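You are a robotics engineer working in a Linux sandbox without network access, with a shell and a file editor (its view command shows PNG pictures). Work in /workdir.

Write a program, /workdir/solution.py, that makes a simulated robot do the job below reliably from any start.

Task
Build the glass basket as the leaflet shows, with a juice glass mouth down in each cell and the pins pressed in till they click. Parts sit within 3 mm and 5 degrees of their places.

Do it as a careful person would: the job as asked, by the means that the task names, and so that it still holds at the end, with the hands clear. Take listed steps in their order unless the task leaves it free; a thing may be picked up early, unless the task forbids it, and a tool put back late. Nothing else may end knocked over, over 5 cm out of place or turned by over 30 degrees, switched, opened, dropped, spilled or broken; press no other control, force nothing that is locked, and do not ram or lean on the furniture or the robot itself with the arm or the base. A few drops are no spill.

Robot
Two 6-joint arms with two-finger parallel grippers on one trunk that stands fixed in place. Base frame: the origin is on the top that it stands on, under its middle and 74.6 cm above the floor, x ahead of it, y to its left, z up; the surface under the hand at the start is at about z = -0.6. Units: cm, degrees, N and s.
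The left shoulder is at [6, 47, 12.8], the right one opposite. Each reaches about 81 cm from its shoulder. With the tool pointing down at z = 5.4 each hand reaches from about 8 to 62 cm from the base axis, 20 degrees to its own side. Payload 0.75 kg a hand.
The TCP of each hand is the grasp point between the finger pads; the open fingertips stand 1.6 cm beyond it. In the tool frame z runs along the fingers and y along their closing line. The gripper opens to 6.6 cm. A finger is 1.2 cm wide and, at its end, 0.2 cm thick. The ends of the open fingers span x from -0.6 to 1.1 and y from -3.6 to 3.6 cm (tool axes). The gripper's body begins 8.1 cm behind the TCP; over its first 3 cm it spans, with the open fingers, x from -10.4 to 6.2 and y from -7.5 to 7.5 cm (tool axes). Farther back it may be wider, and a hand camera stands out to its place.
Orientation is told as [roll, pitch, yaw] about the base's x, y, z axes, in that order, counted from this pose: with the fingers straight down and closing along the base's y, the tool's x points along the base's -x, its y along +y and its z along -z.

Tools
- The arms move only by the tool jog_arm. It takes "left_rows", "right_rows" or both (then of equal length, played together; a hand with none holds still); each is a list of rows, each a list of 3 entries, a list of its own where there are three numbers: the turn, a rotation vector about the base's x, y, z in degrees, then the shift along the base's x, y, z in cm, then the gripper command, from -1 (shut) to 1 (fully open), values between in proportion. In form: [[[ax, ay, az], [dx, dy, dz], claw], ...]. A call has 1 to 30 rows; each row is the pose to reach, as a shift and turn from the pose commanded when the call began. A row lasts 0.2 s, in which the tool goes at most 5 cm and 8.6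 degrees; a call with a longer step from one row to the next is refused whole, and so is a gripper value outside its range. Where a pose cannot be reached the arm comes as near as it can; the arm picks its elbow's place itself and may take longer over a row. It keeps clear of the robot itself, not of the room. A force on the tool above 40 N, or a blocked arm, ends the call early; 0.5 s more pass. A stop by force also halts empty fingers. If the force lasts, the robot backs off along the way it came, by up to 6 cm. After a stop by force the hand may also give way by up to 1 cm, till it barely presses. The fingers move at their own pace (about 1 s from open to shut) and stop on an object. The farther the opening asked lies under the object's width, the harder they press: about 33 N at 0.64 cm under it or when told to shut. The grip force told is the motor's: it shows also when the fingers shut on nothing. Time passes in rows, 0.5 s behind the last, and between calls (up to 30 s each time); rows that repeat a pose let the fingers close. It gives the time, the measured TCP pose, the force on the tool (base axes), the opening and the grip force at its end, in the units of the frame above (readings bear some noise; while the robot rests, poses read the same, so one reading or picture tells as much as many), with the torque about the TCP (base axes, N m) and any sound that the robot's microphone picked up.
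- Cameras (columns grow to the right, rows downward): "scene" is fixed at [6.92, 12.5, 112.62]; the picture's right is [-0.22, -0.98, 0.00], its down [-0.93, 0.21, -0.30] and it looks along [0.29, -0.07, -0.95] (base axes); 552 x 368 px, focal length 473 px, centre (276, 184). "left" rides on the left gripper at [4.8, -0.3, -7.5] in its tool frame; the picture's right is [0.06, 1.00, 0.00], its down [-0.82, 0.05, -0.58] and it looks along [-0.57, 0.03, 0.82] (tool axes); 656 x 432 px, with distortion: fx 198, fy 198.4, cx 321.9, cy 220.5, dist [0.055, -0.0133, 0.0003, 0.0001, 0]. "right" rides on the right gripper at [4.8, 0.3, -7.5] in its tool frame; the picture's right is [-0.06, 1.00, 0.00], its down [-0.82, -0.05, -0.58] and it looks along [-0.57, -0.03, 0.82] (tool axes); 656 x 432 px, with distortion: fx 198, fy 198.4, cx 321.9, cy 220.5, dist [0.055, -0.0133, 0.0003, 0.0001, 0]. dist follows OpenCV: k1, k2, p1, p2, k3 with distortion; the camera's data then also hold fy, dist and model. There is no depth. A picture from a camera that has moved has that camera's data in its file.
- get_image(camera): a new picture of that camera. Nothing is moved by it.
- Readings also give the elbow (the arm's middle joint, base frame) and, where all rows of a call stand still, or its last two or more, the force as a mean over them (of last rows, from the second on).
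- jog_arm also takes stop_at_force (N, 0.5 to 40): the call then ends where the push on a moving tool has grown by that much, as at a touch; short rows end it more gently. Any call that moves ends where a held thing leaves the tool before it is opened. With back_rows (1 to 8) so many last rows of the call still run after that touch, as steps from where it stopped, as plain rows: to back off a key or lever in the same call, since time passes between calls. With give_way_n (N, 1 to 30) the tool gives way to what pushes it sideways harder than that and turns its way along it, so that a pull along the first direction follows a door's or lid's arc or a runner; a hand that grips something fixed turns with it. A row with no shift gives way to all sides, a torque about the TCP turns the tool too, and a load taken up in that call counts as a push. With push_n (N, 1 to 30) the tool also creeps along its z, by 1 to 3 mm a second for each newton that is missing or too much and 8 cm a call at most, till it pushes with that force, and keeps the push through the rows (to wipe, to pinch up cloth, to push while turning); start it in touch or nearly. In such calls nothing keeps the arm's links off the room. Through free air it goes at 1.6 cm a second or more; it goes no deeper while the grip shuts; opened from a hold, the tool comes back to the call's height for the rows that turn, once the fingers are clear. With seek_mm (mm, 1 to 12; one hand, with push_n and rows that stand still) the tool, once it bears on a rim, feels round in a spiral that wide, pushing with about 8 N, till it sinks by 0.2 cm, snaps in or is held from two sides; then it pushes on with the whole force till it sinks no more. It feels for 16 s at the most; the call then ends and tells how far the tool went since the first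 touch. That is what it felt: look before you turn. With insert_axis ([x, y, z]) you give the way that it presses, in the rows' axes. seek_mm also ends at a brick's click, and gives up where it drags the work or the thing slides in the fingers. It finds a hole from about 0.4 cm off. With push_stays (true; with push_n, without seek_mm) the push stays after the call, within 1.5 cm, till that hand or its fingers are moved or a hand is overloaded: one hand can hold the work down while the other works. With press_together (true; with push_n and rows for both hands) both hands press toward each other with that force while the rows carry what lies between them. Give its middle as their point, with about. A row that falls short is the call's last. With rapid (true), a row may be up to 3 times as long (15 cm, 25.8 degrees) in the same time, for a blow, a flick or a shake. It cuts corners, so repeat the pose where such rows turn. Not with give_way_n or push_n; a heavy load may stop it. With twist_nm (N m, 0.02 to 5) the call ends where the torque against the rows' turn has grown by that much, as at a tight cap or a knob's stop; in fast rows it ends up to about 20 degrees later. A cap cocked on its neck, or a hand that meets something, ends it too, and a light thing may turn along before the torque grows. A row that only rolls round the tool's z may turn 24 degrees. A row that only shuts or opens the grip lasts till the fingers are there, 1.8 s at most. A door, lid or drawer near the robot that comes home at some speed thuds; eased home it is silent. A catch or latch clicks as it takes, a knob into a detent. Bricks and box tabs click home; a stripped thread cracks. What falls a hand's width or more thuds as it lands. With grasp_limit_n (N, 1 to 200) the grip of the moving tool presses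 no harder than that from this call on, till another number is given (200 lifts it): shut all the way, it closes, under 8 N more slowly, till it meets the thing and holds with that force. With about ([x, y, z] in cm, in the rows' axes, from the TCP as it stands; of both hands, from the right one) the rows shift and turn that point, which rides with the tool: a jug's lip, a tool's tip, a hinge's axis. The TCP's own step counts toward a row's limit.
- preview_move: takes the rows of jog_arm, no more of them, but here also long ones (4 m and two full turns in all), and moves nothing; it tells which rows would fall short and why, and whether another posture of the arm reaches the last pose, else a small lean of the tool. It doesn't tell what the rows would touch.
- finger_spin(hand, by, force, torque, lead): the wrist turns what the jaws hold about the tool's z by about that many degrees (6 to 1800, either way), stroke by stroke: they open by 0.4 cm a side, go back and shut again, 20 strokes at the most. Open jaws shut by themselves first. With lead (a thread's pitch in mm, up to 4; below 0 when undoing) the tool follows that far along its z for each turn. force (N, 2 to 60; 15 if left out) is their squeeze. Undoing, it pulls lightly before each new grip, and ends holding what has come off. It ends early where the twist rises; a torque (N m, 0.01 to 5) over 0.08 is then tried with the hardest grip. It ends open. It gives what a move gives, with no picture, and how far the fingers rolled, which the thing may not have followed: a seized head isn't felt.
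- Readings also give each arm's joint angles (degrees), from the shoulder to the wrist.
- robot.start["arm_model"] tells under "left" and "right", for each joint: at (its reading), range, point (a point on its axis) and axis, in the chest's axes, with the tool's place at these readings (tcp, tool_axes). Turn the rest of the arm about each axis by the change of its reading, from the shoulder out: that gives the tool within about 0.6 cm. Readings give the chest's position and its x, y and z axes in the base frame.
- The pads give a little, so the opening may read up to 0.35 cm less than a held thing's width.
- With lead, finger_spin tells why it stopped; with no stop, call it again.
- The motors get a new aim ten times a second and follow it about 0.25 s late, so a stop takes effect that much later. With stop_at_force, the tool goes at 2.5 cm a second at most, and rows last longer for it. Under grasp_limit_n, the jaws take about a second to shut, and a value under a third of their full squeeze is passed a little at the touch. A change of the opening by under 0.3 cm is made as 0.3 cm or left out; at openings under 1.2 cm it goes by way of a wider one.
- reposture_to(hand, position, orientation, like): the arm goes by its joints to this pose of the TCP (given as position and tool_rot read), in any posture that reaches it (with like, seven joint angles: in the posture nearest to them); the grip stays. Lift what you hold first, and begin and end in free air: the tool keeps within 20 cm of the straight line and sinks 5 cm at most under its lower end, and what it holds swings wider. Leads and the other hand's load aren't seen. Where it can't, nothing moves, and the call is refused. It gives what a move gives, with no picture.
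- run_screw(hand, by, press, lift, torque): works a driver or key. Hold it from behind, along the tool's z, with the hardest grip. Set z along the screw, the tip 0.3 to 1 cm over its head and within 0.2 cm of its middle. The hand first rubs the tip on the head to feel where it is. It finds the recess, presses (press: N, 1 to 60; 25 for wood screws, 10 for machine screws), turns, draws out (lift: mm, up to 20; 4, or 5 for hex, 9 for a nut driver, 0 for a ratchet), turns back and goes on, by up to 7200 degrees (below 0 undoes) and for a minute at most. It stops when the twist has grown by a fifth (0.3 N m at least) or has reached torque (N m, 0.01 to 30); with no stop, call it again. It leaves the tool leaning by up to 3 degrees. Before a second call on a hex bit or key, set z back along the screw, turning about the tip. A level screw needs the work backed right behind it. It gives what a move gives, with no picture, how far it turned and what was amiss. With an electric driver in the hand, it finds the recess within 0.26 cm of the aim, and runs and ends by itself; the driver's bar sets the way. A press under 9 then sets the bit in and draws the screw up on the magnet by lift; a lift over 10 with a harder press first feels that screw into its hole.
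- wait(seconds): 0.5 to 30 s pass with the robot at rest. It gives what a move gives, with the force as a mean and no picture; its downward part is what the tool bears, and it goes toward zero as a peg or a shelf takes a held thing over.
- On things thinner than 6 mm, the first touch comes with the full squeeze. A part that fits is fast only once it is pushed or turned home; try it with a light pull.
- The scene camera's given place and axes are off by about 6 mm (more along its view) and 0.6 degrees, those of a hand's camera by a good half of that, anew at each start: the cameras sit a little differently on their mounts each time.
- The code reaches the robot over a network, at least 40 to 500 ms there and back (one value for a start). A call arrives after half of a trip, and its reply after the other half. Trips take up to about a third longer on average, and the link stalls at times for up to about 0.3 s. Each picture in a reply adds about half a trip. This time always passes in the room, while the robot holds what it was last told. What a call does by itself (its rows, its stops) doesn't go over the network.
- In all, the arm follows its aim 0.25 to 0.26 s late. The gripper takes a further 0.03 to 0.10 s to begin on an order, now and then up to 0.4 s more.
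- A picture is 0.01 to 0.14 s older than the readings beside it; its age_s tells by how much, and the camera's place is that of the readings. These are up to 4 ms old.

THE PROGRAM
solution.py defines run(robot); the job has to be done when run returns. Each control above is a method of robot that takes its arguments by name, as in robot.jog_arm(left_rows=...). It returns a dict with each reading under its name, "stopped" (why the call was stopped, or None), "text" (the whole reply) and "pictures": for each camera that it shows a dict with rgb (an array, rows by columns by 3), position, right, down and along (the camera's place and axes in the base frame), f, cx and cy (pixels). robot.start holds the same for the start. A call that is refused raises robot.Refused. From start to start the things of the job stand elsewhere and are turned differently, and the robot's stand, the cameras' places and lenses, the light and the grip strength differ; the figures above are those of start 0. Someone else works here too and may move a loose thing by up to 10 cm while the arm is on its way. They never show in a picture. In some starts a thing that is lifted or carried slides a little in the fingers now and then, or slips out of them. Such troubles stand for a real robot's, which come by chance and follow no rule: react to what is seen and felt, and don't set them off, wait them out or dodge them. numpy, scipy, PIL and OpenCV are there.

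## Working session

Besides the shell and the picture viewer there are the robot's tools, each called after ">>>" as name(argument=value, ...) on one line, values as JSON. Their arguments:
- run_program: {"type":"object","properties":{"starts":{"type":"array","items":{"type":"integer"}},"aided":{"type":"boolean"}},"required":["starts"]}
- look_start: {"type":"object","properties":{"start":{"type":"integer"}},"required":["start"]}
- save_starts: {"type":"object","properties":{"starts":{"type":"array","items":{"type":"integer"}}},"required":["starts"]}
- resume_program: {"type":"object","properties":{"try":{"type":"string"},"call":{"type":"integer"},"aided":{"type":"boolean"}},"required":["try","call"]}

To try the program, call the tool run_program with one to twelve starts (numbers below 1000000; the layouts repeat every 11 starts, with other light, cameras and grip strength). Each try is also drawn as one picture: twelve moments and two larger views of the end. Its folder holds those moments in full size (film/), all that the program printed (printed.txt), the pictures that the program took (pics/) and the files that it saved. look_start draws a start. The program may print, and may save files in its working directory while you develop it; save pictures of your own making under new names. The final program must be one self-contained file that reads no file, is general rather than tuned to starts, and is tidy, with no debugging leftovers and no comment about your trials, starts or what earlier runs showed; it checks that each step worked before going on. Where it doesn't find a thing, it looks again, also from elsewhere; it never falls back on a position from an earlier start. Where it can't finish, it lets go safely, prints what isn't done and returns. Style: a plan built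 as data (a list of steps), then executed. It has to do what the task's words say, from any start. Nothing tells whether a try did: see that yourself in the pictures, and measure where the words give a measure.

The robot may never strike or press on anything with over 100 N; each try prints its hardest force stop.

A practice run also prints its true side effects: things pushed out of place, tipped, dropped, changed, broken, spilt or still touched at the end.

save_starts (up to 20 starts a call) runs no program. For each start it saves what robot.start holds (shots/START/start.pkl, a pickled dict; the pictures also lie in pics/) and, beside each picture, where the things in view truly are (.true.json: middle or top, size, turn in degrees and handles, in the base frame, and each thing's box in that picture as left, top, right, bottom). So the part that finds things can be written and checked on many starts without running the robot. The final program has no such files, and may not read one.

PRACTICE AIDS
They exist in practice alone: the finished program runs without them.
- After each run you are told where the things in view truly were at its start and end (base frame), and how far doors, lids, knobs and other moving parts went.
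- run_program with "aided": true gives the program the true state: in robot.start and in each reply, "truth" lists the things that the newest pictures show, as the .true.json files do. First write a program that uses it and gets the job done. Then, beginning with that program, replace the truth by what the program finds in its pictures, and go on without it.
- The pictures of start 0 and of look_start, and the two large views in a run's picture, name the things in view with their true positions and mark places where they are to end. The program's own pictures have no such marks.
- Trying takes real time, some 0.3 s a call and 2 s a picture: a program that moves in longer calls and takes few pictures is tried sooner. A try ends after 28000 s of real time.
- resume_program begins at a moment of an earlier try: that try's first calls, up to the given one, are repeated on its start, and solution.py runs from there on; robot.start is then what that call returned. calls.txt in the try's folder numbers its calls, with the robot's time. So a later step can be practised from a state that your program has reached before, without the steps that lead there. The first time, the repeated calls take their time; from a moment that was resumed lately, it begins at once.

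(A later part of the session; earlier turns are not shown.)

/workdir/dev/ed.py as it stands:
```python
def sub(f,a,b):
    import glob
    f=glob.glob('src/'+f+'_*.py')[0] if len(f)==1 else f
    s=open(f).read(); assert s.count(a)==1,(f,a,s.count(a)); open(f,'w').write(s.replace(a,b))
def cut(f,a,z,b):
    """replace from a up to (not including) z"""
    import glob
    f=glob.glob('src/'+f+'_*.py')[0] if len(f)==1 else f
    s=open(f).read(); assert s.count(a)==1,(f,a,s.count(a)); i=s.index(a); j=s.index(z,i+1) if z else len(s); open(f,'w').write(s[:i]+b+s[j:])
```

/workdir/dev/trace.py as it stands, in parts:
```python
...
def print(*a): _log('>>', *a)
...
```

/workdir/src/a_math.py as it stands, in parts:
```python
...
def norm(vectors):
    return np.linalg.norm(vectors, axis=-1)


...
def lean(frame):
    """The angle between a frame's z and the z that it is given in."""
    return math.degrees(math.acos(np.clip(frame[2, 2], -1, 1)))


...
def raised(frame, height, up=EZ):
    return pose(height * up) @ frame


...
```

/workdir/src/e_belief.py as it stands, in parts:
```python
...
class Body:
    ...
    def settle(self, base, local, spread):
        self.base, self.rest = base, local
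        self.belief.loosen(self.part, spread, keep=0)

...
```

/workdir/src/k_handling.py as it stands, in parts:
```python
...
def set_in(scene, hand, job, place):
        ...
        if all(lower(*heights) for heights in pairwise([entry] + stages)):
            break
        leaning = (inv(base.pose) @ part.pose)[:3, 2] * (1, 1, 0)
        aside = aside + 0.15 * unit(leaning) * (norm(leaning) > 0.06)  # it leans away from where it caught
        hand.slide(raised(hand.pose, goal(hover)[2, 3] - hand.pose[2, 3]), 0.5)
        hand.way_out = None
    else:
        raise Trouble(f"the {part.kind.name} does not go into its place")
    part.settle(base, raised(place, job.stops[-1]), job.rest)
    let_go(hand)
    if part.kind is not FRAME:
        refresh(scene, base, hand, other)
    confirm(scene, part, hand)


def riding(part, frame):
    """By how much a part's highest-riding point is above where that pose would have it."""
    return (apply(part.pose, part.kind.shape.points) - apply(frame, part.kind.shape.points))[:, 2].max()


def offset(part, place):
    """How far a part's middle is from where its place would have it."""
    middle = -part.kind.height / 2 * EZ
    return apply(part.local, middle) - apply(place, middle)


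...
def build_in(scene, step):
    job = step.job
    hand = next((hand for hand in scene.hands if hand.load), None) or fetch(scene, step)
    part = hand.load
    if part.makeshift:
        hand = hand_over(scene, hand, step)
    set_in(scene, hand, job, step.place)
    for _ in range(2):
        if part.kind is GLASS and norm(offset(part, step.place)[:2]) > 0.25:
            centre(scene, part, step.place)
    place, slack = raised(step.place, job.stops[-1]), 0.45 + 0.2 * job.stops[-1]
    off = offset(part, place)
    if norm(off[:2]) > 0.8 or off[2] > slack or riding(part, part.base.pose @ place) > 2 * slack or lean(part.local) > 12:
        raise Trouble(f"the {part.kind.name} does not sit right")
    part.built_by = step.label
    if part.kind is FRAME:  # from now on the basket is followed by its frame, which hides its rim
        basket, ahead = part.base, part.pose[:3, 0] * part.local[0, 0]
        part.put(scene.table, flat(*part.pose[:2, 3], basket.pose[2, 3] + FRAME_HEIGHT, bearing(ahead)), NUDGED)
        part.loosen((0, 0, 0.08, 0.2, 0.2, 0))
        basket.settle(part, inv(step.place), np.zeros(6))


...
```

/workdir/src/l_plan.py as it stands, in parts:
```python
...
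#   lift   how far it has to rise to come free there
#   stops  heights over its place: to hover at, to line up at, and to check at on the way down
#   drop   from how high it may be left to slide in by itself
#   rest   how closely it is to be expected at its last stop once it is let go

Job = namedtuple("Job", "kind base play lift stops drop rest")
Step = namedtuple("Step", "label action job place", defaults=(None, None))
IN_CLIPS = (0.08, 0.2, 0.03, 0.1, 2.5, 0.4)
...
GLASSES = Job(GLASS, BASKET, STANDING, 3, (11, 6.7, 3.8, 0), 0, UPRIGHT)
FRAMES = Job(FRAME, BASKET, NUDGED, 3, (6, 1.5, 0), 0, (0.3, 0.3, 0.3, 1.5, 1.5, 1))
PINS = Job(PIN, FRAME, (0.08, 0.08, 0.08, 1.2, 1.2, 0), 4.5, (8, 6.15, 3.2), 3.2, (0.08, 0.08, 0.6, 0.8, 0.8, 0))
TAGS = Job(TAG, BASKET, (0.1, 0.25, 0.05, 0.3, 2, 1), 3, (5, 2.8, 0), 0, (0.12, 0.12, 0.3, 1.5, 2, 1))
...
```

```bash
cd /workdir && cat src/i_steps.py src/j_hunt.py
```

```text
# ---------------------------------------------------------------- finding things

DETOURS = ((0, 0, 0), (0, 0, 35), (6, 6, -30), (-6, -6, 0), (6, -6, 20), (-6, 6, -20))
OVERVIEWS = {"frame": (0 * EZ, 5), "leaflet": (-8 * EY, 25), "basket": (0 * EZ, 20), "rack": ((4, -6, 3), 35)}
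GLASS_COUNT = 9


def find(scene, hand, thing, vital=True):
    """Look for a big thing round where it is expected, from several sides if need be."""
    focus, tilt = OVERVIEWS[thing.kind.name]
    for x, y, turn in DETOURS:
        look_at(scene, hand, apply(thing.pose, focus) + (x, y, 0), 32, tilt, turn)
        thing.loosen(NUDGED)
        if scene.seek(hand, thing, 0.5):
            return
    if vital:
        raise Trouble(f"the {thing.kind.name} is not to be seen")


def survey(scene, _step):
    """Find the big things. Seeing them from several postures also shows how each arm's readings are off."""
    left, right = scene.hands
    basket, rack = scene.the(BASKET), scene.the(RACK)
    unchecked = [hand for hand in scene.hands if not scene.calibrate(hand)]
    for kind, *_ in WHEREABOUTS:
        find(scene, left, scene.the(kind))
    for hand in scene.hands:
        stand_by(scene, hand)
        if hand in unchecked:
            scene.calibrate(hand)
        if not scene.sight(hand, basket, SURE):
            find(scene, hand, basket)
    look_at(scene, right, apply(rack.pose, (4, -10, 3)), 30, 35, -15)
    if not scene.sight(right, rack, SURE):
        find(scene, right, rack)


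def refresh(scene, thing, hand, watcher=None):
    """Bring a big thing up to date. Whether it has been moved shows best to a hand that watches from afar."""
    root = thing.root
    root.loosen(NUDGED)
    if watcher and not (scene.sight(watcher, root, SURE) or scene.seek(watcher, root, FAIR)):
        raise Trouble(f"the {root.kind.name} is not where it was")
    scene.sight(hand, root)


def inspect(scene, part, hand, *watchers):
    """Look at a part at a hand's fingertips. That hand sees it best, unless it sees it edge on."""
    eyes = (hand,) if part.kind is GLASS or part.makeshift else watchers if part.kind.name in HELD_EDGE_ON else (hand, *watchers)
    return any([scene.sight(eye, part) for eye in eyes])


def confirm(scene, part, hand):
    """Measure a part that a hand has just left; from elsewhere, if it does not show from here."""
    if inspect(scene, part, hand, scene.other(hand)):
        return
    for turn in (0, 40, -40):
        look_at(scene, hand, part.pose[:3, 3], 20, 25, turn)
        refresh(scene, part, hand)
        if scene.sight(hand, part):
            return
    raise Trouble(f"the {part.kind.name} is not where it was put")


def tinted(view, frame):
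    """Whether a picture has the tint of glass all through a glass at that pose."""
    pixels = view.pixels(apply(frame, np.vstack([1.5 * spokes(8) - depth * EZ for depth in (1, 4.5, 8)])))
    shown = sample(view.clear, pixels) > 0.99
    return np.sum(sample(view.map("tint"), pixels)[shown] > 0.18) > 0.7 * max(shown.sum(), 10)


def stances(scene, place):
    """The poses of a glass that stands there, mouth down and mouth up."""
    level = scene.table.pose @ pose((*place[:2], TRAY_FLOOR + GLASS_HEIGHT))
    return level, level @ overturned(GLASS_HEIGHT)


def check_glass(scene, hand, glass):
    """Measure a loose glass anew, either way up, and forget it if it is plainly gone. Tells whether it was seen."""
    view = hand.look()
    fits = [view.locate(scene.model(hand, glass, frame), frame, np.diag(STANDING) ** 2)
            for frame in stances(scene, glass.pose[:3, 3])]
    best = max(fits, key=lambda fit: fit.score)
    if min(fit.count for fit in fits) < 40:
        return False
    if best.score < 0.5 or not tinted(view, best.pose):
        scene.things.remove(glass)
        return False
    glass.put(scene.table, best.pose, UPRIGHT)
    return True


def spot_glasses(scene, hand, middle):
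    """Add the glasses that stand round a point, either way up, and are not known yet."""
    view = hand.look()
    fits = [view.fit(GLASS.shape, guess, np.diag(STANDING) ** 2, np.zeros(6), CLOSE_REACHES)
            for stance in stances(scene, middle) for guess in view.search(GLASS.shape, [stance], 18, 20)]
    for fit in sorted(fits, key=lambda fit: -fit.score):
        free = all(norm((fit.pose - glass.pose)[:2, 3]) > 4.4 for glass in scene.all(GLASS))
        outside = (np.abs(inv(scene.the(BASKET).pose) @ fit.pose)[:2, 3] > POST[:2]).any()
        seen = fit.score > SURE and fit.count > 45 and tinted(view, fit.pose)
        if free and outside and seen and len(scene.all(GLASS)) < GLASS_COUNT:
            scene.add(GLASS, scene.table, inv(scene.table.pose) @ fit.pose, UPRIGHT)


def find_glasses(scene):
    """Account for all the glasses that are not in the basket."""
    hand = scene.right
    unseen = [glass for glass in scene.all(GLASS) if glass.base is scene.table and abs(glass.pose[2, 2]) > 0.99]
    beside = apply(scene.the(BASKET).pose, (-3, -29, 0))
    middle = np.mean([glass.pose[:3, 3] for glass in unseen] + [beside], 0) * (1, 1, 0) + (-4, 0, 6)
    for x, y, turn in DETOURS:
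        look_at(scene, hand, middle + (x, y, 0), 31, 0, turn - 10)
        unseen = [glass for glass in unseen if not check_glass(scene, hand, glass) and glass in scene.things]
        if len(scene.all(GLASS)) < GLASS_COUNT:
            spot_glasses(scene, hand, middle + (x + 4, y, 0))
        if len(scene.all(GLASS)) == GLASS_COUNT and not unseen:
            break
    if not scene.loose(GLASS):  # none stands, so the next one has to be lying
        fallen = scene.add(GLASS, scene.table, pose(middle), UPRIGHT)
        fallen.lost = middle
        hunt(scene, fallen)


# ---------------------------------------------------------------- finding a part that has fallen

HUES = {"red": (0, 11), "orange": (22, 11), "yellow": (48, 13), "green": (135, 22), "blue": (215, 18), "glass": (175, 28)}
FALLEN = np.array([0.2, 0.2, 0.2, 1.5, 1.5, 1.5])
Still = namedtuple("Still", "pose")


def thinned(values, most):
    return values[np.random.default_rng(0).permutation(len(values))[:most]]


class Trace:
    """The patches of a part's colour in one picture, leaving out the parts of its kind that are accounted for."""

    def __init__(self, scene, hand, part):
        self.view = view = copy(hand.look())
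        view.camera = Still(hand.camera.pose)
        colour, blind = part.kind.shape.colours[0], (view.clear == 0).astype(np.uint8)
        for thing in scene.all(part.kind):
            if thing is not part:
                hull = cv2.convexHull(view.pixels(apply(thing.pose, thing.kind.shape.points)).astype(np.int32))
                cv2.polylines(cv2.fillConvexPoly(blind, hull, 1), [hull], True, 1, 8)
        hue, depth, value = np.moveaxis(cv2.cvtColor(view.rgb, cv2.COLOR_RGB2HSV), -1, 0)
        vivid = (view.map("tint") > 0.18) & (depth < 0.4) if colour == "glass" else (depth > 0.35) & (value > 25)
        patches = vivid & (np.abs(wrap(hue - HUES[colour][0])) < HUES[colour][1]) & (blind == 0)
        patches = cv2.medianBlur(patches.astype(np.uint8), 3)
        self.labels = cv2.connectedComponents(patches)[1]
        self.away = cv2.distanceTransform(1 - (patches | blind), cv2.DIST_L2, 3)
        self.border = patches > cv2.erode(patches, None)
        self.outline = np.zeros((0, 2), np.float32)

    def labels_at(self, points):
        column, row = np.clip(self.view.pixels(points) + 1.5, 0, np.add(self.labels.shape[::-1], 1)).astype(int).T
        return np.pad(self.labels, 1)[row, column]

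    def keep(self, points):
        """Take the patches on which these points lie to be the part's."""
        own = self.border & np.isin(self.labels, self.labels_at(points))
        self.outline = thinned(np.argwhere(own)[:, ::-1], 50).astype(np.float32)

    def misfit(self, clouds):
        """For each cloud of points, how far it lies off the patches, and their outline off it."""
        pixels = self.view.pixels(clouds).astype(np.float32)
        squares = ((pixels ** 2).sum(2, keepdims=True) - 2 * pixels @ self.outline.T).min(1) + (self.outline ** 2).sum(1)
        return np.log1p(sample(self.away, pixels) ** 2 / 4).mean(1) + np.log1p(np.abs(squares) / 9).sum(1) / 50


def likely_poses(traces, shape, spots, floor):
    """Poses in which a shape covers its patches: the best of many that touch the spots, bettered by chance steps."""
    chance, middle = np.random.default_rng(0), shape.points.mean(0)
    points = thinned(shape.points, 200) - middle

    def misfit(places, axes):
        clouds = points @ axes.transpose(0, 2, 1) + places[:, None]
        return sum(trace.misfit(clouds) for trace in traces) + np.maximum(floor - clouds[..., 2].min(1), 0) / 2

    def bettered(place, turn):
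        for size in np.geomspace(1, 0.03, 24):
            steps = size * chance.normal(size=(48, 6)) * (chance.random((48, 6)) < 0.6) * np.linspace(0, 1, 48)[:, None]
            places, axes = place + 2.5 * steps[:, :3], Rotation.from_rotvec(0.5 * steps[:, 3:]).as_matrix() @ turn
            misfits = misfit(places, axes)
            place, turn = places[misfits.argmin()], axes[misfits.argmin()]
        return misfits.min(), pose(place, turn) @ pose(-middle)

    found = []
    for _ in range(20):
        axes = Rotation.from_quat(chance.normal(size=(400, 4))).as_matrix()
        places = chance.choice(spots, 400) - (axes @ chance.choice(points, 400)[..., None])[..., 0]
        places[::2] = spots.mean(0)
        best = misfit(places, axes).argmin()
        found.append(bettered(places[best], axes[best]))
    return [frame for _, frame in sorted(found, key=lambda entry: entry[0])[:6]]


def lettering(view, frame):
    """How much darker the tag is where its word should be than at its other end."""
    rows = [[(0, y, -depth) for y in np.linspace(-1.5, 1.5, 20)] for depth in (TAG_WORD, TAG_HEIGHT - TAG_WORD)]
    pixels = view.pixels(apply(frame, rows))
    word, blank = sample(view.map("orange"), pixels).mean(1)
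    return np.clip(blank - word, -0.2, 0.2) * sample(view.clear, pixels).min()


def polished(scene, hand, part, views, frame):
    """Draw a pose onto the edges in several pictures. Returns how well it meets them, and the pose."""
    covariance = np.diag(3 * FALLEN) ** 2
    for reaches in (WIDE_REACHES[1:], CLOSE_REACHES):
        merits = []
        for view in views:
            fit = view.fit(scene.model(hand, part, frame), frame, covariance, np.zeros(6), reaches)
            frame = fit.pose
            covariance = np.linalg.inv(np.linalg.inv(covariance) + fit.information) + np.diag(WOBBLE) ** 2
            merits.append(fit.score * min(1, fit.count / 25) + (lettering(view, frame) if part.kind is TAG else 0))
    return np.mean(sorted(merits)[1:]) + 0.02 * frame[2, 2], frame


def hunt(scene, part):
    """Find a part round where it was last seen, however it lies, by its colour in pictures from several sides."""
    hand = scene.left if part.lost[1] > 0 else scene.right
    kind, floor = part.kind, scene.table.pose[2, 3]
    stand_by(scene, scene.other(hand))
    for distance, swing in ((24, 35), (32, -25)):
        traces, middle = [], np.r_[part.lost[:2], floor + 3]
        for tilt, turn in ((25, -swing), (0, 0), (40, 0), (25, swing)):
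            look_at(scene, hand, middle, distance + 8 * (kind is FRAME), tilt, turn)
            refresh(scene, scene.the(RACK), hand)
            traces.append(Trace(scene, hand, part))
        spots = np.mgrid[-22:22:0.4, -22:22:0.4, -2.8:13:0.4].reshape(3, -1).T + middle
        spots = spots[sum(trace.labels_at(spots) > 0 for trace in traces) > 1]
        for trace in traces:
            spots = thinned(spots, 30000)
            spots = spots[sample(trace.away, trace.view.pixels(spots)) < 3] if len(spots) else spots
        if len(spots) < 5:
            continue
        for trace in traces:
            trace.keep(spots)
        guesses = [frame @ flip for frame in likely_poses(traces, kind.shape, spots, floor)
                   for flip in (np.eye(4), overturned(kind.height))]
        merit, frame = max((polished(scene, hand, part, [trace.view for trace in traces], guess)
                            for guess in guesses + [part.pose]), key=lambda entry: entry[0])
        if merit > FAIR:
            if kind.turns is ROUND:
                frame = frame @ flat(0, 0, 0, bearing(frame[2]))
            part.put(scene.table, frame, FALLEN)
            part.lost = None
            return
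    raise Trouble(f"the {kind.name} is not to be found")
```

```bash
cd /workdir && cat > /tmp/e1.py <<'EOF'
import sys; sys.path.insert(0,'dev')
from ed import *
sub('l','''#   stops  heights over its place: to hover at, to line up at, and to check at on the way down
#   drop   from how high it may be left to slide in by itself
#   rest   how closely it is to be expected at its last stop once it is let go

Job = namedtuple("Job", "kind base play lift stops drop rest")''',
'''#   stops  heights over its place: to hover at, to line up at, and to check at on the way down
#   drop   from how high it may be left to slide in by itself
#   rest   how closely it is to be expected where it comes to rest
#   proud  how far over its place it rests till it is pressed home

Job = namedtuple("Job", "kind base play lift stops drop rest proud", defaults=(0,))''')
sub('l','FRAMES = Job(FRAME, BASKET, NUDGED, 3, (6, 1.5, 0), 0, (0.3, 0.3, 0.3, 1.5, 1.5, 1))',
 'FRAMES = Job(FRAME, BASKET, NUDGED, 3, (6, 1.5, 0.55), 0.55, (0.3, 0.3, 0.3, 1.5, 1.5, 1))')
sub('l','4.5, (8, 6.15, 3.2), 3.2, (0.08, 0.08, 0.6, 0.8, 0.8, 0))','4.5, (8, 6.15, 3.2), 3.2, (0.08, 0.08, 0.6, 0.8, 0.8, 0), 3.2)')
sub('k','part.settle(base, raised(place, job.stops[-1]), job.rest)','part.settle(base, raised(place, job.proud), job.rest)')
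sub('k','''    place, slack = raised(step.place, job.stops[-1]), 0.45 + 0.2 * job.stops[-1]
    off = offset(part, place)
    if norm(off[:2]) > 0.8 or off[2] > slack or riding(part, part.base.pose @ place) > 2 * slack or lean(part.local) > 12:
''','''    highest = raised(step.place, 1.25 * job.proud + 0.45)
    off = offset(part, highest)
    if norm(off[:2]) > 0.8 or off[2] > 0 or riding(part, part.base.pose @ highest) > 0.15 or lean(part.local) > 12:
''')
EOF
python3 /tmp/e1.py; cat dev/trace.py; cat dev/mk.sh; cat dev/sum.sh; cat dev/s2.py; cat dev/s1.py; ls runs | tail -30
```

```text
# ======================================================== development tracing
import pickle, traceback, sys, time
np.set_printoptions(suppress=True, linewidth=250, precision=2)
_T = dict(n=0, t=0, depth=0); _MOVES = []; _FITS = []; _TRACES = []; _LOG = open('log.txt', 'w')
def _fmt(x): return '[' + ' '.join(f'{v:.2f}'.rstrip('0').rstrip('.').replace('0.', '.') if abs(v) < 1 else f'{v:.3g}' for v in x) + ']' if isinstance(x, (np.ndarray, list)) and not isinstance(x[0], str) else x
def _log(*a): _print(_T['n'], *[_fmt(x) for x in a], file=_LOG, flush=True)
class _Robot:
    def __init__(s, r): s.r, s.start, s.Refused = r, r.start, r.Refused
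    def __getattr__(s, name):
        def call(**k):
            _T['n'] += 1; r = getattr(s.r, name)(**k); _T['t'] = r.get('t', _T['t'])
            if name != 'get_image': _T['reply'] = r; 'click' in r['text'] and _log('!! CLICK', [l for l in r['text'].split(chr(10)) if 'click' in l])
            extra = {a: b for a, b in r.items() if a not in s.start and 'mean' not in a and a != 'taken' and 'allow' not in a and 'so far' not in a}
            if extra or r.get('stopped'): _log('!!', r.get('stopped') or str(extra)[:200])
            return r
        return call
def _wrap(owner, name, after=None, before=None):
    old = globals()[name] if owner is None else getattr(owner, name)
    def new(*a, **k):
        st = before(*a, **k) if before else None
        _T['depth'] += 1
        try: r = old(*a, **k)
        finally: _T['depth'] -= 1
        if after: after(r, st, *a, **k)
        return r
    globals().__setitem__(name, new) if owner is None else setattr(owner, name, new)
_wrap(View, '__init__', lambda r, st, v, p, h: v.__dict__.update(n=_T['n']))
_wrap(View, 'fit', lambda r, st, v, *a: _T.setdefault('fits', []).append(r))
_wrap(View, 'locate', lambda r, st, *a: _T.update(located=r))
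def _seen(word):
    def before(sc, h, th, *a, **k): h.look(); _T.update(fits=[], pre=dict(prior=th.pose, cam0=h.camera.pose, tool0=h.pose, doubt=sc.belief.doubt(sc.sensitivity(h, th)), blocks=sc.surroundings(h, th).blocks.astype(np.float32))); return th.pose
    def after(r, st, sc, h, th, *a, **k):
        b = _T['located'] if word == 'sight' else max(_T['fits'], key=lambda f: f.score * (f.count > 40), default=None)
        if b is None: return _log(word, h.side, th.kind.name, r, 'no fits')
        _log(word, h.side, f'pic{h.look().n}', th.kind.name, r, f'{b.score:.2f} n{b.count} x{len(_T["fits"])}', gap_to(b.pose, st), 'at', th.pose[:3, 3])
        _FITS.append(dict(n=h.look().n, side=h.side, kind=th.kind.name, ok=r, score=b.score, pose=th.pose if r else b.pose, tool=h.pose, camera=h.camera.pose, gap=h.gap, all=[(t.kind.name, t.pose) for t in sc.things if t is not th], **_T['pre']))
    _wrap(Scene, word, after, before)
_seen('sight'); _seen('seek')
_wrap(Scene, 'calibrate', lambda r, st, sc, h: _log('calibrate', h.side, r, sc.belief.mean[h.camera.part]))
_wrap(Scene, '__init__', lambda r, st, sc, *a: _T.update(scene=sc))
_wrap(Hand, 'play', lambda r, st, h, path, free=True, **k: _MOVES.append(dict(n=_T['n'], side=h.side, q0=st[0], slack=st[1], path=np.array(path), q=h.arm.joints, free=free, load=h.load is not None, C=h.command, sense=h.sense)), lambda h, *a, **k: (h.arm.joints, h.sense))
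_wrap(Hand, 'slide', lambda r, st, h, goal, *a, **k: _log('slide', h.side, goal[:3, 3], 'off', gap_to(h.pose, goal), 'F', r[h.side + '_ft_force'], 'gap', h.gap))
_wrap(Hand, 'grip', lambda r, st, h, o, **k: _log('grip', h.side, round(o, 2), h.gap, _T['reply'][h.side + '_finger_force'], 'moved', gap_to(h.pose, st)), lambda h, *a, **k: h.pose)
_wrap(None, 'travel', lambda r, st, sc, h, goal, *a, **k: _log('travel', h.side, goal[:3, 3], 'off', gap_to(h.pose, goal), 'q', h.arm.joints.round()))
_wrap(Hand, 'swing', None, lambda h, c, pace: pace < 1 and _log('** slow'))
_wrap(None, 'choose', lambda w, st, *a: _log('== choose', w.part.kind.name, f'{w.cost:.1f}', w.hand.side, 'tip', (w.grip.tool @ FINGERTIPS)[:3, 3], 'tilt', round(180 - lean(w.grip.tool)), 'skew', w.grip.skew, 'from', w.part.pose[:3, 3]))
_wrap(None, 'riding', lambda r, st, p, f: _log('-- riding', p.kind.name, round(r, 2), gap_to(p.pose, f)))
_wrap(None, 'spot_glasses', lambda r, st, sc, h, *a: _log('spot', f'pic{h.look().n}', *[f'{"du"[int(g.pose[2, 2] < 0)]}{g.pose[:2, 3].round(1)}' for g in sc.loose(GLASS)]))
_wrap(None, 'confirm', lambda r, st, sc, p, h: _log('++ placed', p.kind.name, gap_to(p.local, st)), lambda sc, p, h: p.local)
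_wrap(None, 'polished', lambda r, st, *a: _T.setdefault('merits', []).append(r[0]))
_wrap(Trace, '__init__', lambda r, st, t, sc, h, p: _TRACES.append(dict(n=t.view.n, kind=p.kind.name, tool=h.pose, camera=h.camera.pose, gap=h.gap, lost=p.lost, home=p.pose, floor=sc.table.pose[2, 3], blocks=sc.surroundings(h, p).blocks, all=[(x.kind.name, x.pose) for x in sc.things if x is not p])))
_wrap(None, 'hunt', lambda r, st, sc, p: _log('>> hunted', p.kind.name, np.sort(_T.pop('merits'))[::-1][:8], 'at', p.pose[:3, 3], 'z', p.pose[:3, 2], 'x', p.pose[:3, 0]))
_wrap(None, 'reach_for', None, lambda sc, w, p: w.part.base in sc.hands and _log('== handover', f'{w.cost:.1f}', w.hand.side, 'tilt', round(180 - lean(w.grip.tool)), w.part.pose[:3, 3], w.part.pose[:3, 2]))
_wrap(None, 'centre', None, lambda *a: _log('++ centre'))
Trouble.__init__ = lambda s, m='': (_log('?? TROUBLE', m), _T.update(tr=_T.get('tr', 0) + 1, last=f"{_T['n']} {m}"), Exception.__init__(s, m))[2]
_print = print
def print(*a): _log('>>', *a)
_run = run
def run(robot):
    t = time.process_time()
    try: _run(_Robot(robot))
    except Exception: _print(traceback.format_exc()[-400:]); _log(traceback.format_exc())
    sc = _T['scene']; _log('cal', *[sc.belief.mean[h.arm.part] for h in sc.hands], 'table', sc.table.pose[2, 3], 'cpu', time.process_time() - t)
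    _print('built', len(sc.done), '/', len(PLAN), 'troubles', _T.get('tr', 0), _T.get('last', '')[:90])
    pickle.dump(dict(moves=_MOVES, fits=_FITS, traces=_TRACES), open('trace.pkl', 'wb'))
cd /workdir; cat src/*.py $1 dev/trace.py > solution.py; python3 -c "compile(open('solution.py').read(),'s','exec')"
for d in runs/$1*; do echo "== ${d#runs/} centre $(grep -c '++ centre' $d/log.txt) retries $(grep -- '-- riding' $d/log.txt | sed 's/ divider//' | awk '$5>0.7{printf "%s:%s:%s ",$1,$4,$5}') snaps $(grep -c snap $d/log.txt)"; grep -E '\?\?|!!' $d/log.txt | grep -v -E "snap|!! stopped" | sed 's/?? TROUBLE //; s/; the commanded.*//' | cut -c1-100; done
import re,glob,numpy as np,collections,sys
np.set_printoptions(precision=2,suppress=True,linewidth=200)
V=lambda s:[np.array([float(x) for x in m.split()]) for m in re.findall(r'\[([-\d. e]+)\]',s)]
D=collections.defaultdict(list)
for f in sorted(glob.glob(f'runs/{sys.argv[1]}*/log.txt')):
    L=open(f).readlines()
    for a,b in zip(L,L[1:]):
        if '++ placed' in a:
            k=a.split()[3]
            if '-- riding' in b: D[k].append((float(b.split('[')[0].split()[-1]),V(b)[0][2],np.hypot(*V(b)[0][:2])))
            elif 'not sit' in b: print(f.split('/')[1],a.strip())
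for k,v in D.items():
    v=np.array(v); print(k,len(v),'riding',np.percentile(v[:,0],[0,50,90]),np.sort(v[:,0])[-4:],'z',np.percentile(v[:,1],[0,50,90,100]),'xy',np.percentile(v[:,2],[50,90,100]))
import re,glob,numpy as np
V=lambda s:[np.array([float(x) for x in m.split()]) for m in re.findall(r'\[([-\d. e]+)\]',s)]
for f in sorted(glob.glob('runs/01[5]_*/log.txt')+glob.glob('runs/02[05]*/log.txt')):
    T={int(l.split()[0]):float(l.split()[1]) for l in open(f.replace('log.txt','calls.txt')) if l.split()[0].isdigit()}
    out=[];on=False; slips=open(f).read().count('?? TROUBLE stopped')
    for l in open(f):
        w=l.split()
        if '== choose' in l: on='choose frame' in l; t0=None
        if not on: continue
        if w[1]=='grip' and w[3]=='0' and t0 is None: t0=T[int(w[0])]
        if t0 and w[1]=='slide': F=V(l)[2]; o=V(l)[1]
        if t0 and w[1]=='sight' and w[4]=='frame':
            d=V(l)[0]; out.append(f'{T[int(w[0])]-t0:.0f}s:{d[2]:.1f},{d[4]:.1f}')
        if '-- riding frame' in l and len(out)<4: out.append(f'F{F[2]:.0f}/{o[2]:.2f}')
    print(f.split('/')[1],slips,' '.join(out).replace('0.','.'))
019_start9
020_start125
020_start23
020_start24
020_start25
020_start26
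020_start28
020_start29
020_start32
021_start28
022_start28
023_start28
024_start1
024_start2
024_start5
024_start7
025_start33
025_start34
025_start35
025_start36
025_start37
025_start38
025_start39
025_start40
025_start41
025_start42
025_start43
026_start28
027_start28
028_start28
```

```bash
cd /workdir && sed -i 's/1.25 \* job.proud + 0.45/1.2 * job.proud + 0.45/' src/k_handling.py && ls runs/025_start34 && cat runs/025_start34/printed.txt | head && cat dev/tr.py && ls dev/*.txt /tmp/*.txt 2>/dev/null; grep -h -E '\+\+ (placed glass|centre)' runs/025_start3[4-6]/log.txt | head -50
```

```text
calls.txt
film
film.png
log.txt
pics
printed.txt
solution.py
trace.pkl
built 25 / 25 troubles 2 867 the pin has not clicked home
import sys,numpy as np
# line: start  frame_x frame_y  tag_x tag_y | glasses x y ...
for l in sys.stdin:
    v=[float(x) for x in l.replace('|',' ').split()]
    if not v: continue
    c=np.array(v[1:3]); a=np.radians(v[3]); G=np.array(v[4:]).reshape(-1,2)-c
    G=G@np.array([[np.cos(a),-np.sin(a)],[np.sin(a),np.cos(a)]]); P=np.array([6.66,7.66]); cell=np.round(G/P); off=G-cell*P
    o=np.lexsort((-cell[:,0],-cell[:,1])); print(int(v[0]),len({tuple(x) for x in cell}),'cells; max %.2f'%np.hypot(*off.T).max(),' '.join('%.1f,%.1f'%tuple(x) for x in off[o]).replace('0.','.'))
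/tmp/t8_old.txt
208 ++ placed glass [.12 -.05 .22 -.04 -.01 0]
260 ++ placed glass [-.03 -.11 .18 .02 -.07 -0]
311 ++ placed glass [.03 .01 .14 -.17 -.12 0]
350 ++ placed glass [.18 .28 .25 -.08 .22 0]
350 ++ centre
369 ++ placed glass [.11 .21 .21 -.08 .25 -0]
406 ++ placed glass [-.02 .38 .21 .02 .01 -0]
406 ++ centre
424 ++ placed glass [.03 .1 .17 .03 -.1 -0]
486 ++ placed glass [.11 .52 .19 -.18 .06 -0]
486 ++ centre
501 ++ placed glass [.18 .18 .22 -.12 -.08 0]
501 ++ centre
516 ++ placed glass [.17 .19 .15 -.07 .13 0]
552 ++ placed glass [.09 -.08 .24 -.05 -.19 0]
586 ++ placed glass [.31 .05 .21 -.09 .15 -0]
586 ++ centre
600 ++ placed glass [.33 .01 .23 -.13 .16 -0]
600 ++ centre
615 ++ placed glass [.09 .07 .24 -.09 .14 -0]
650 ++ placed glass [.05 .2 .19 -.1 .22 0]
203 ++ placed glass [.06 -.17 .25 .04 .18 0]
261 ++ placed glass [.13 .03 .2 -.07 .1 -0]
311 ++ placed glass [-.1 -.18 .13 -.19 -.04 0]
377 ++ placed glass [.11 -.11 .24 -.24 .11 0]
414 ++ placed glass [.07 .04 .17 -.04 .09 -0]
449 ++ placed glass [-.09 -.07 .13 -.17 .03 -0]
487 ++ placed glass [-.01 .03 .26 -.06 -.02 0]
520 ++ placed glass [-.02 -.05 .18 -.09 .03 -0]
556 ++ placed glass [-.24 -.03 .11 .06 -.14 0]
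265 ++ placed glass [.24 -.21 .24 -.06 -.11 -0]
265 ++ centre
278 ++ placed glass [0 -.13 .27 .09 .09 -0]
328 ++ placed glass [.13 -.18 .16 .03 .07 0]
385 ++ placed glass [.09 -.25 .17 -.12 -.15 -0]
385 ++ centre
398 ++ placed glass [.06 -.07 .17 -.05 -.08 0]
462 ++ placed glass [-.01 .06 .17 .02 -.01 0]
500 ++ placed glass [0 .09 .21 .05 -.11 0]
534 ++ placed glass [.08 .07 .21 -.08 .12 0]
624 ++ placed glass [-.04 -.06 .2 .02 -.14 -0]
662 ++ placed glass [-.11 -.11 .17 -.05 .06 0]
698 ++ placed glass [.11 -.12 .17 -.01 -.14 0]
```

```bash
cd /workdir && cat src/*.py > /tmp/all.py && cat > dev/unused.py <<'EOF'
import ast,re,collections
src=open('/tmp/all.py').read(); t=ast.parse(src)
loads=collections.Counter(n.id for n in ast.walk(t) if isinstance(n,ast.Name) and isinstance(n.ctx,ast.Load))
attrs=collections.Counter(n.attr for n in ast.walk(t) if isinstance(n,ast.Attribute) and isinstance(n.ctx,ast.Load))
for n in t.body:
    if isinstance(n,(ast.FunctionDef,ast.ClassDef)) and not loads[n.name]: print('unused def',n.name)
    if isinstance(n,ast.Assign):
        for m in ast.walk(n):
            if isinstance(m,ast.Name) and isinstance(m.ctx,ast.Store) and not loads[m.id]: print('unused const',m.id)
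    if isinstance(n,(ast.Import,ast.ImportFrom)):
        for a in n.names:
            if not loads[a.asname or a.name]: print('unused import',a.name)
    if isinstance(n,ast.ClassDef):
        for m in n.body:
            if isinstance(m,ast.FunctionDef) and not attrs[m.name] and not m.name.startswith('__'): print('unused method',n.name,m.name)
for n in ast.walk(t):
    if isinstance(n,ast.Attribute) and isinstance(n.ctx,ast.Store) and not attrs[n.attr]: print('unread attr',n.attr)
    if isinstance(n,ast.FunctionDef):
        L={m.id for m in ast.walk(n) if isinstance(m,ast.Name) and isinstance(m.ctx,ast.Load)}
        for a in n.args.args+[x for x in [n.args.vararg] if x]:
            if a.arg not in L and a.arg!='self' and a.arg[0]!='_': print('unused arg',n.name,a.arg)
        for m in ast.walk(n):
            if isinstance(m,ast.Name) and isinstance(m.ctx,ast.Store) and m.id not in L and m.id[0]!='_': print('unused local',n.name,m.id)
print(collections.Counter(len(l)//10*10 for l in src.splitlines() if len(l)>110))
EOF
python3 dev/unused.py; awk 'length>120' /tmp/all.py | wc -l;  awk 'length>120' /tmp/all.py; head -5 src/a_math.py
```

```text
unused def run
Counter({110: 53, 120: 26, 130: 3})
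24
            shape.plate([(y + 0.3 * a, middle + 1.4 * b) for a, b in CORNERS], DIVIDER_THICKNESS, "slot", 0.9, hole=True)
               .block((-5.5, -5.5, 0), (5.5, 5.5, 6)).block((-8, -3.5, 6), (3.5, 3.5, 13)).block((-20, -3.5, 13), (1, 3.5, 50)))
        shown = np.where(shape.kinds == "slot", facing > 0.68, (shows_a != shows_b) | (shows_a & (shape.kinds != "mantle")))
        strength = self.contrast(fall, shape.colours[index], silhouette, lit) * (sample(self.clear, lines[:, 2:-2]) > 0.5)
            if len(chosen) < most and all(norm(gap_to(frame, other) / (1.5, 1.5, 1.5, 9, 9, 9)) > 1 for other in chosen):
        steps = np.random.default_rng(0).multivariate_normal(np.zeros(6), covariance, 2400) * np.linspace(1, 4, 2400)[:, None]
        fits = [self.fit(shape, prior, covariance, *start) for start in starts + [(step, WIDE_REACHES) for step in steps[:3]]]
BY_MOUTH = [Grip(overturned(GLASS_HEIGHT) @ pinch(-1.2 * EZ, 0, tilt, 1.2), 2 * GLASS_MOUTH, 2, (tilt / 20) ** 2, makeshift=True)
BY_EDGES = makeshifts([pose((0, y, -DIVIDER_HEIGHT / 2), rot(90 * EX)) for y in (-6, -1.8, 1.8, 6)], DIVIDER_HEIGHT, 0.2)
SHORT_DIVIDER = Kind("short divider", Shape().add(divider_shape("yellow", INNER[0] - 0.1, GROOVE[0]), overturned(DIVIDER_HEIGHT)),
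    points = points[((points > low[near].min(0, initial=math.inf)) & (points < high[near].max(0, initial=-math.inf))).all(1)]
        return shape.add(self.surroundings(hand, thing, *riders), inv(thing.pose if frame is None else frame), edges=False)
        fits = [(view.fit(self.model(hand, thing, guess), guess, doubt, np.zeros(6), WIDE_REACHES), guess) for guess in guesses]
        score, best, guess = max(((fit.score * (fit.count > min(150, len(shape.points) / 4)), fit, guess) for fit, guess in fits),
        if view.fit(shape, before, doubt, np.zeros(6), CLOSE_REACHES).score > score - 0.08 and self.sight(hand, thing, least):
        best = max((view.fit(shape, tool, self.belief.doubt(sensitivity), np.r_[depth * hand.camera.pose[:3, 2], 0, 0, 0],
        return 0 if start is end else np.sum(1 + arm.strain(arm.forward(end)) + 20 * np.maximum(2 - rooms(start, end), 0) ** 3)
    return [grip._replace(cost=grip.cost + unwatched + best_turn(hand, part.kind, frame, grip.tool, grip.width + 0.7, rise, around)[0])
            cost, tool = best_turn(hand, part.kind, frame, skewed(grip), min(FULL_GAP, grip.width + grip.spare), 3.4, around)
    eyes = (hand,) if part.kind is GLASS or part.makeshift else watchers if part.kind.name in HELD_EDGE_ON else (hand, *watchers)
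HUES = {"red": (0, 11), "orange": (22, 11), "yellow": (48, 13), "green": (135, 22), "blue": (215, 18), "glass": (175, 28)}
        squares = ((pixels ** 2).sum(2, keepdims=True) - 2 * pixels @ self.outline.T).min(1) + (self.outline ** 2).sum(1)
        offers += [(giver.arm.strain(tool) + (giver.arm.inverse(tool)[5] / 200) ** 2 + 0.5 * bool(rank), tool) for tool in tools]
    tool = best_turn(hand, part.kind, base.pose @ local, inv(part.local), hand.gap + 0.7, 5, scene.surroundings(None, part))[1]
import math
from collections import Counter, namedtuple
from contextlib import suppress
from copy import copy
from functools import cache
```

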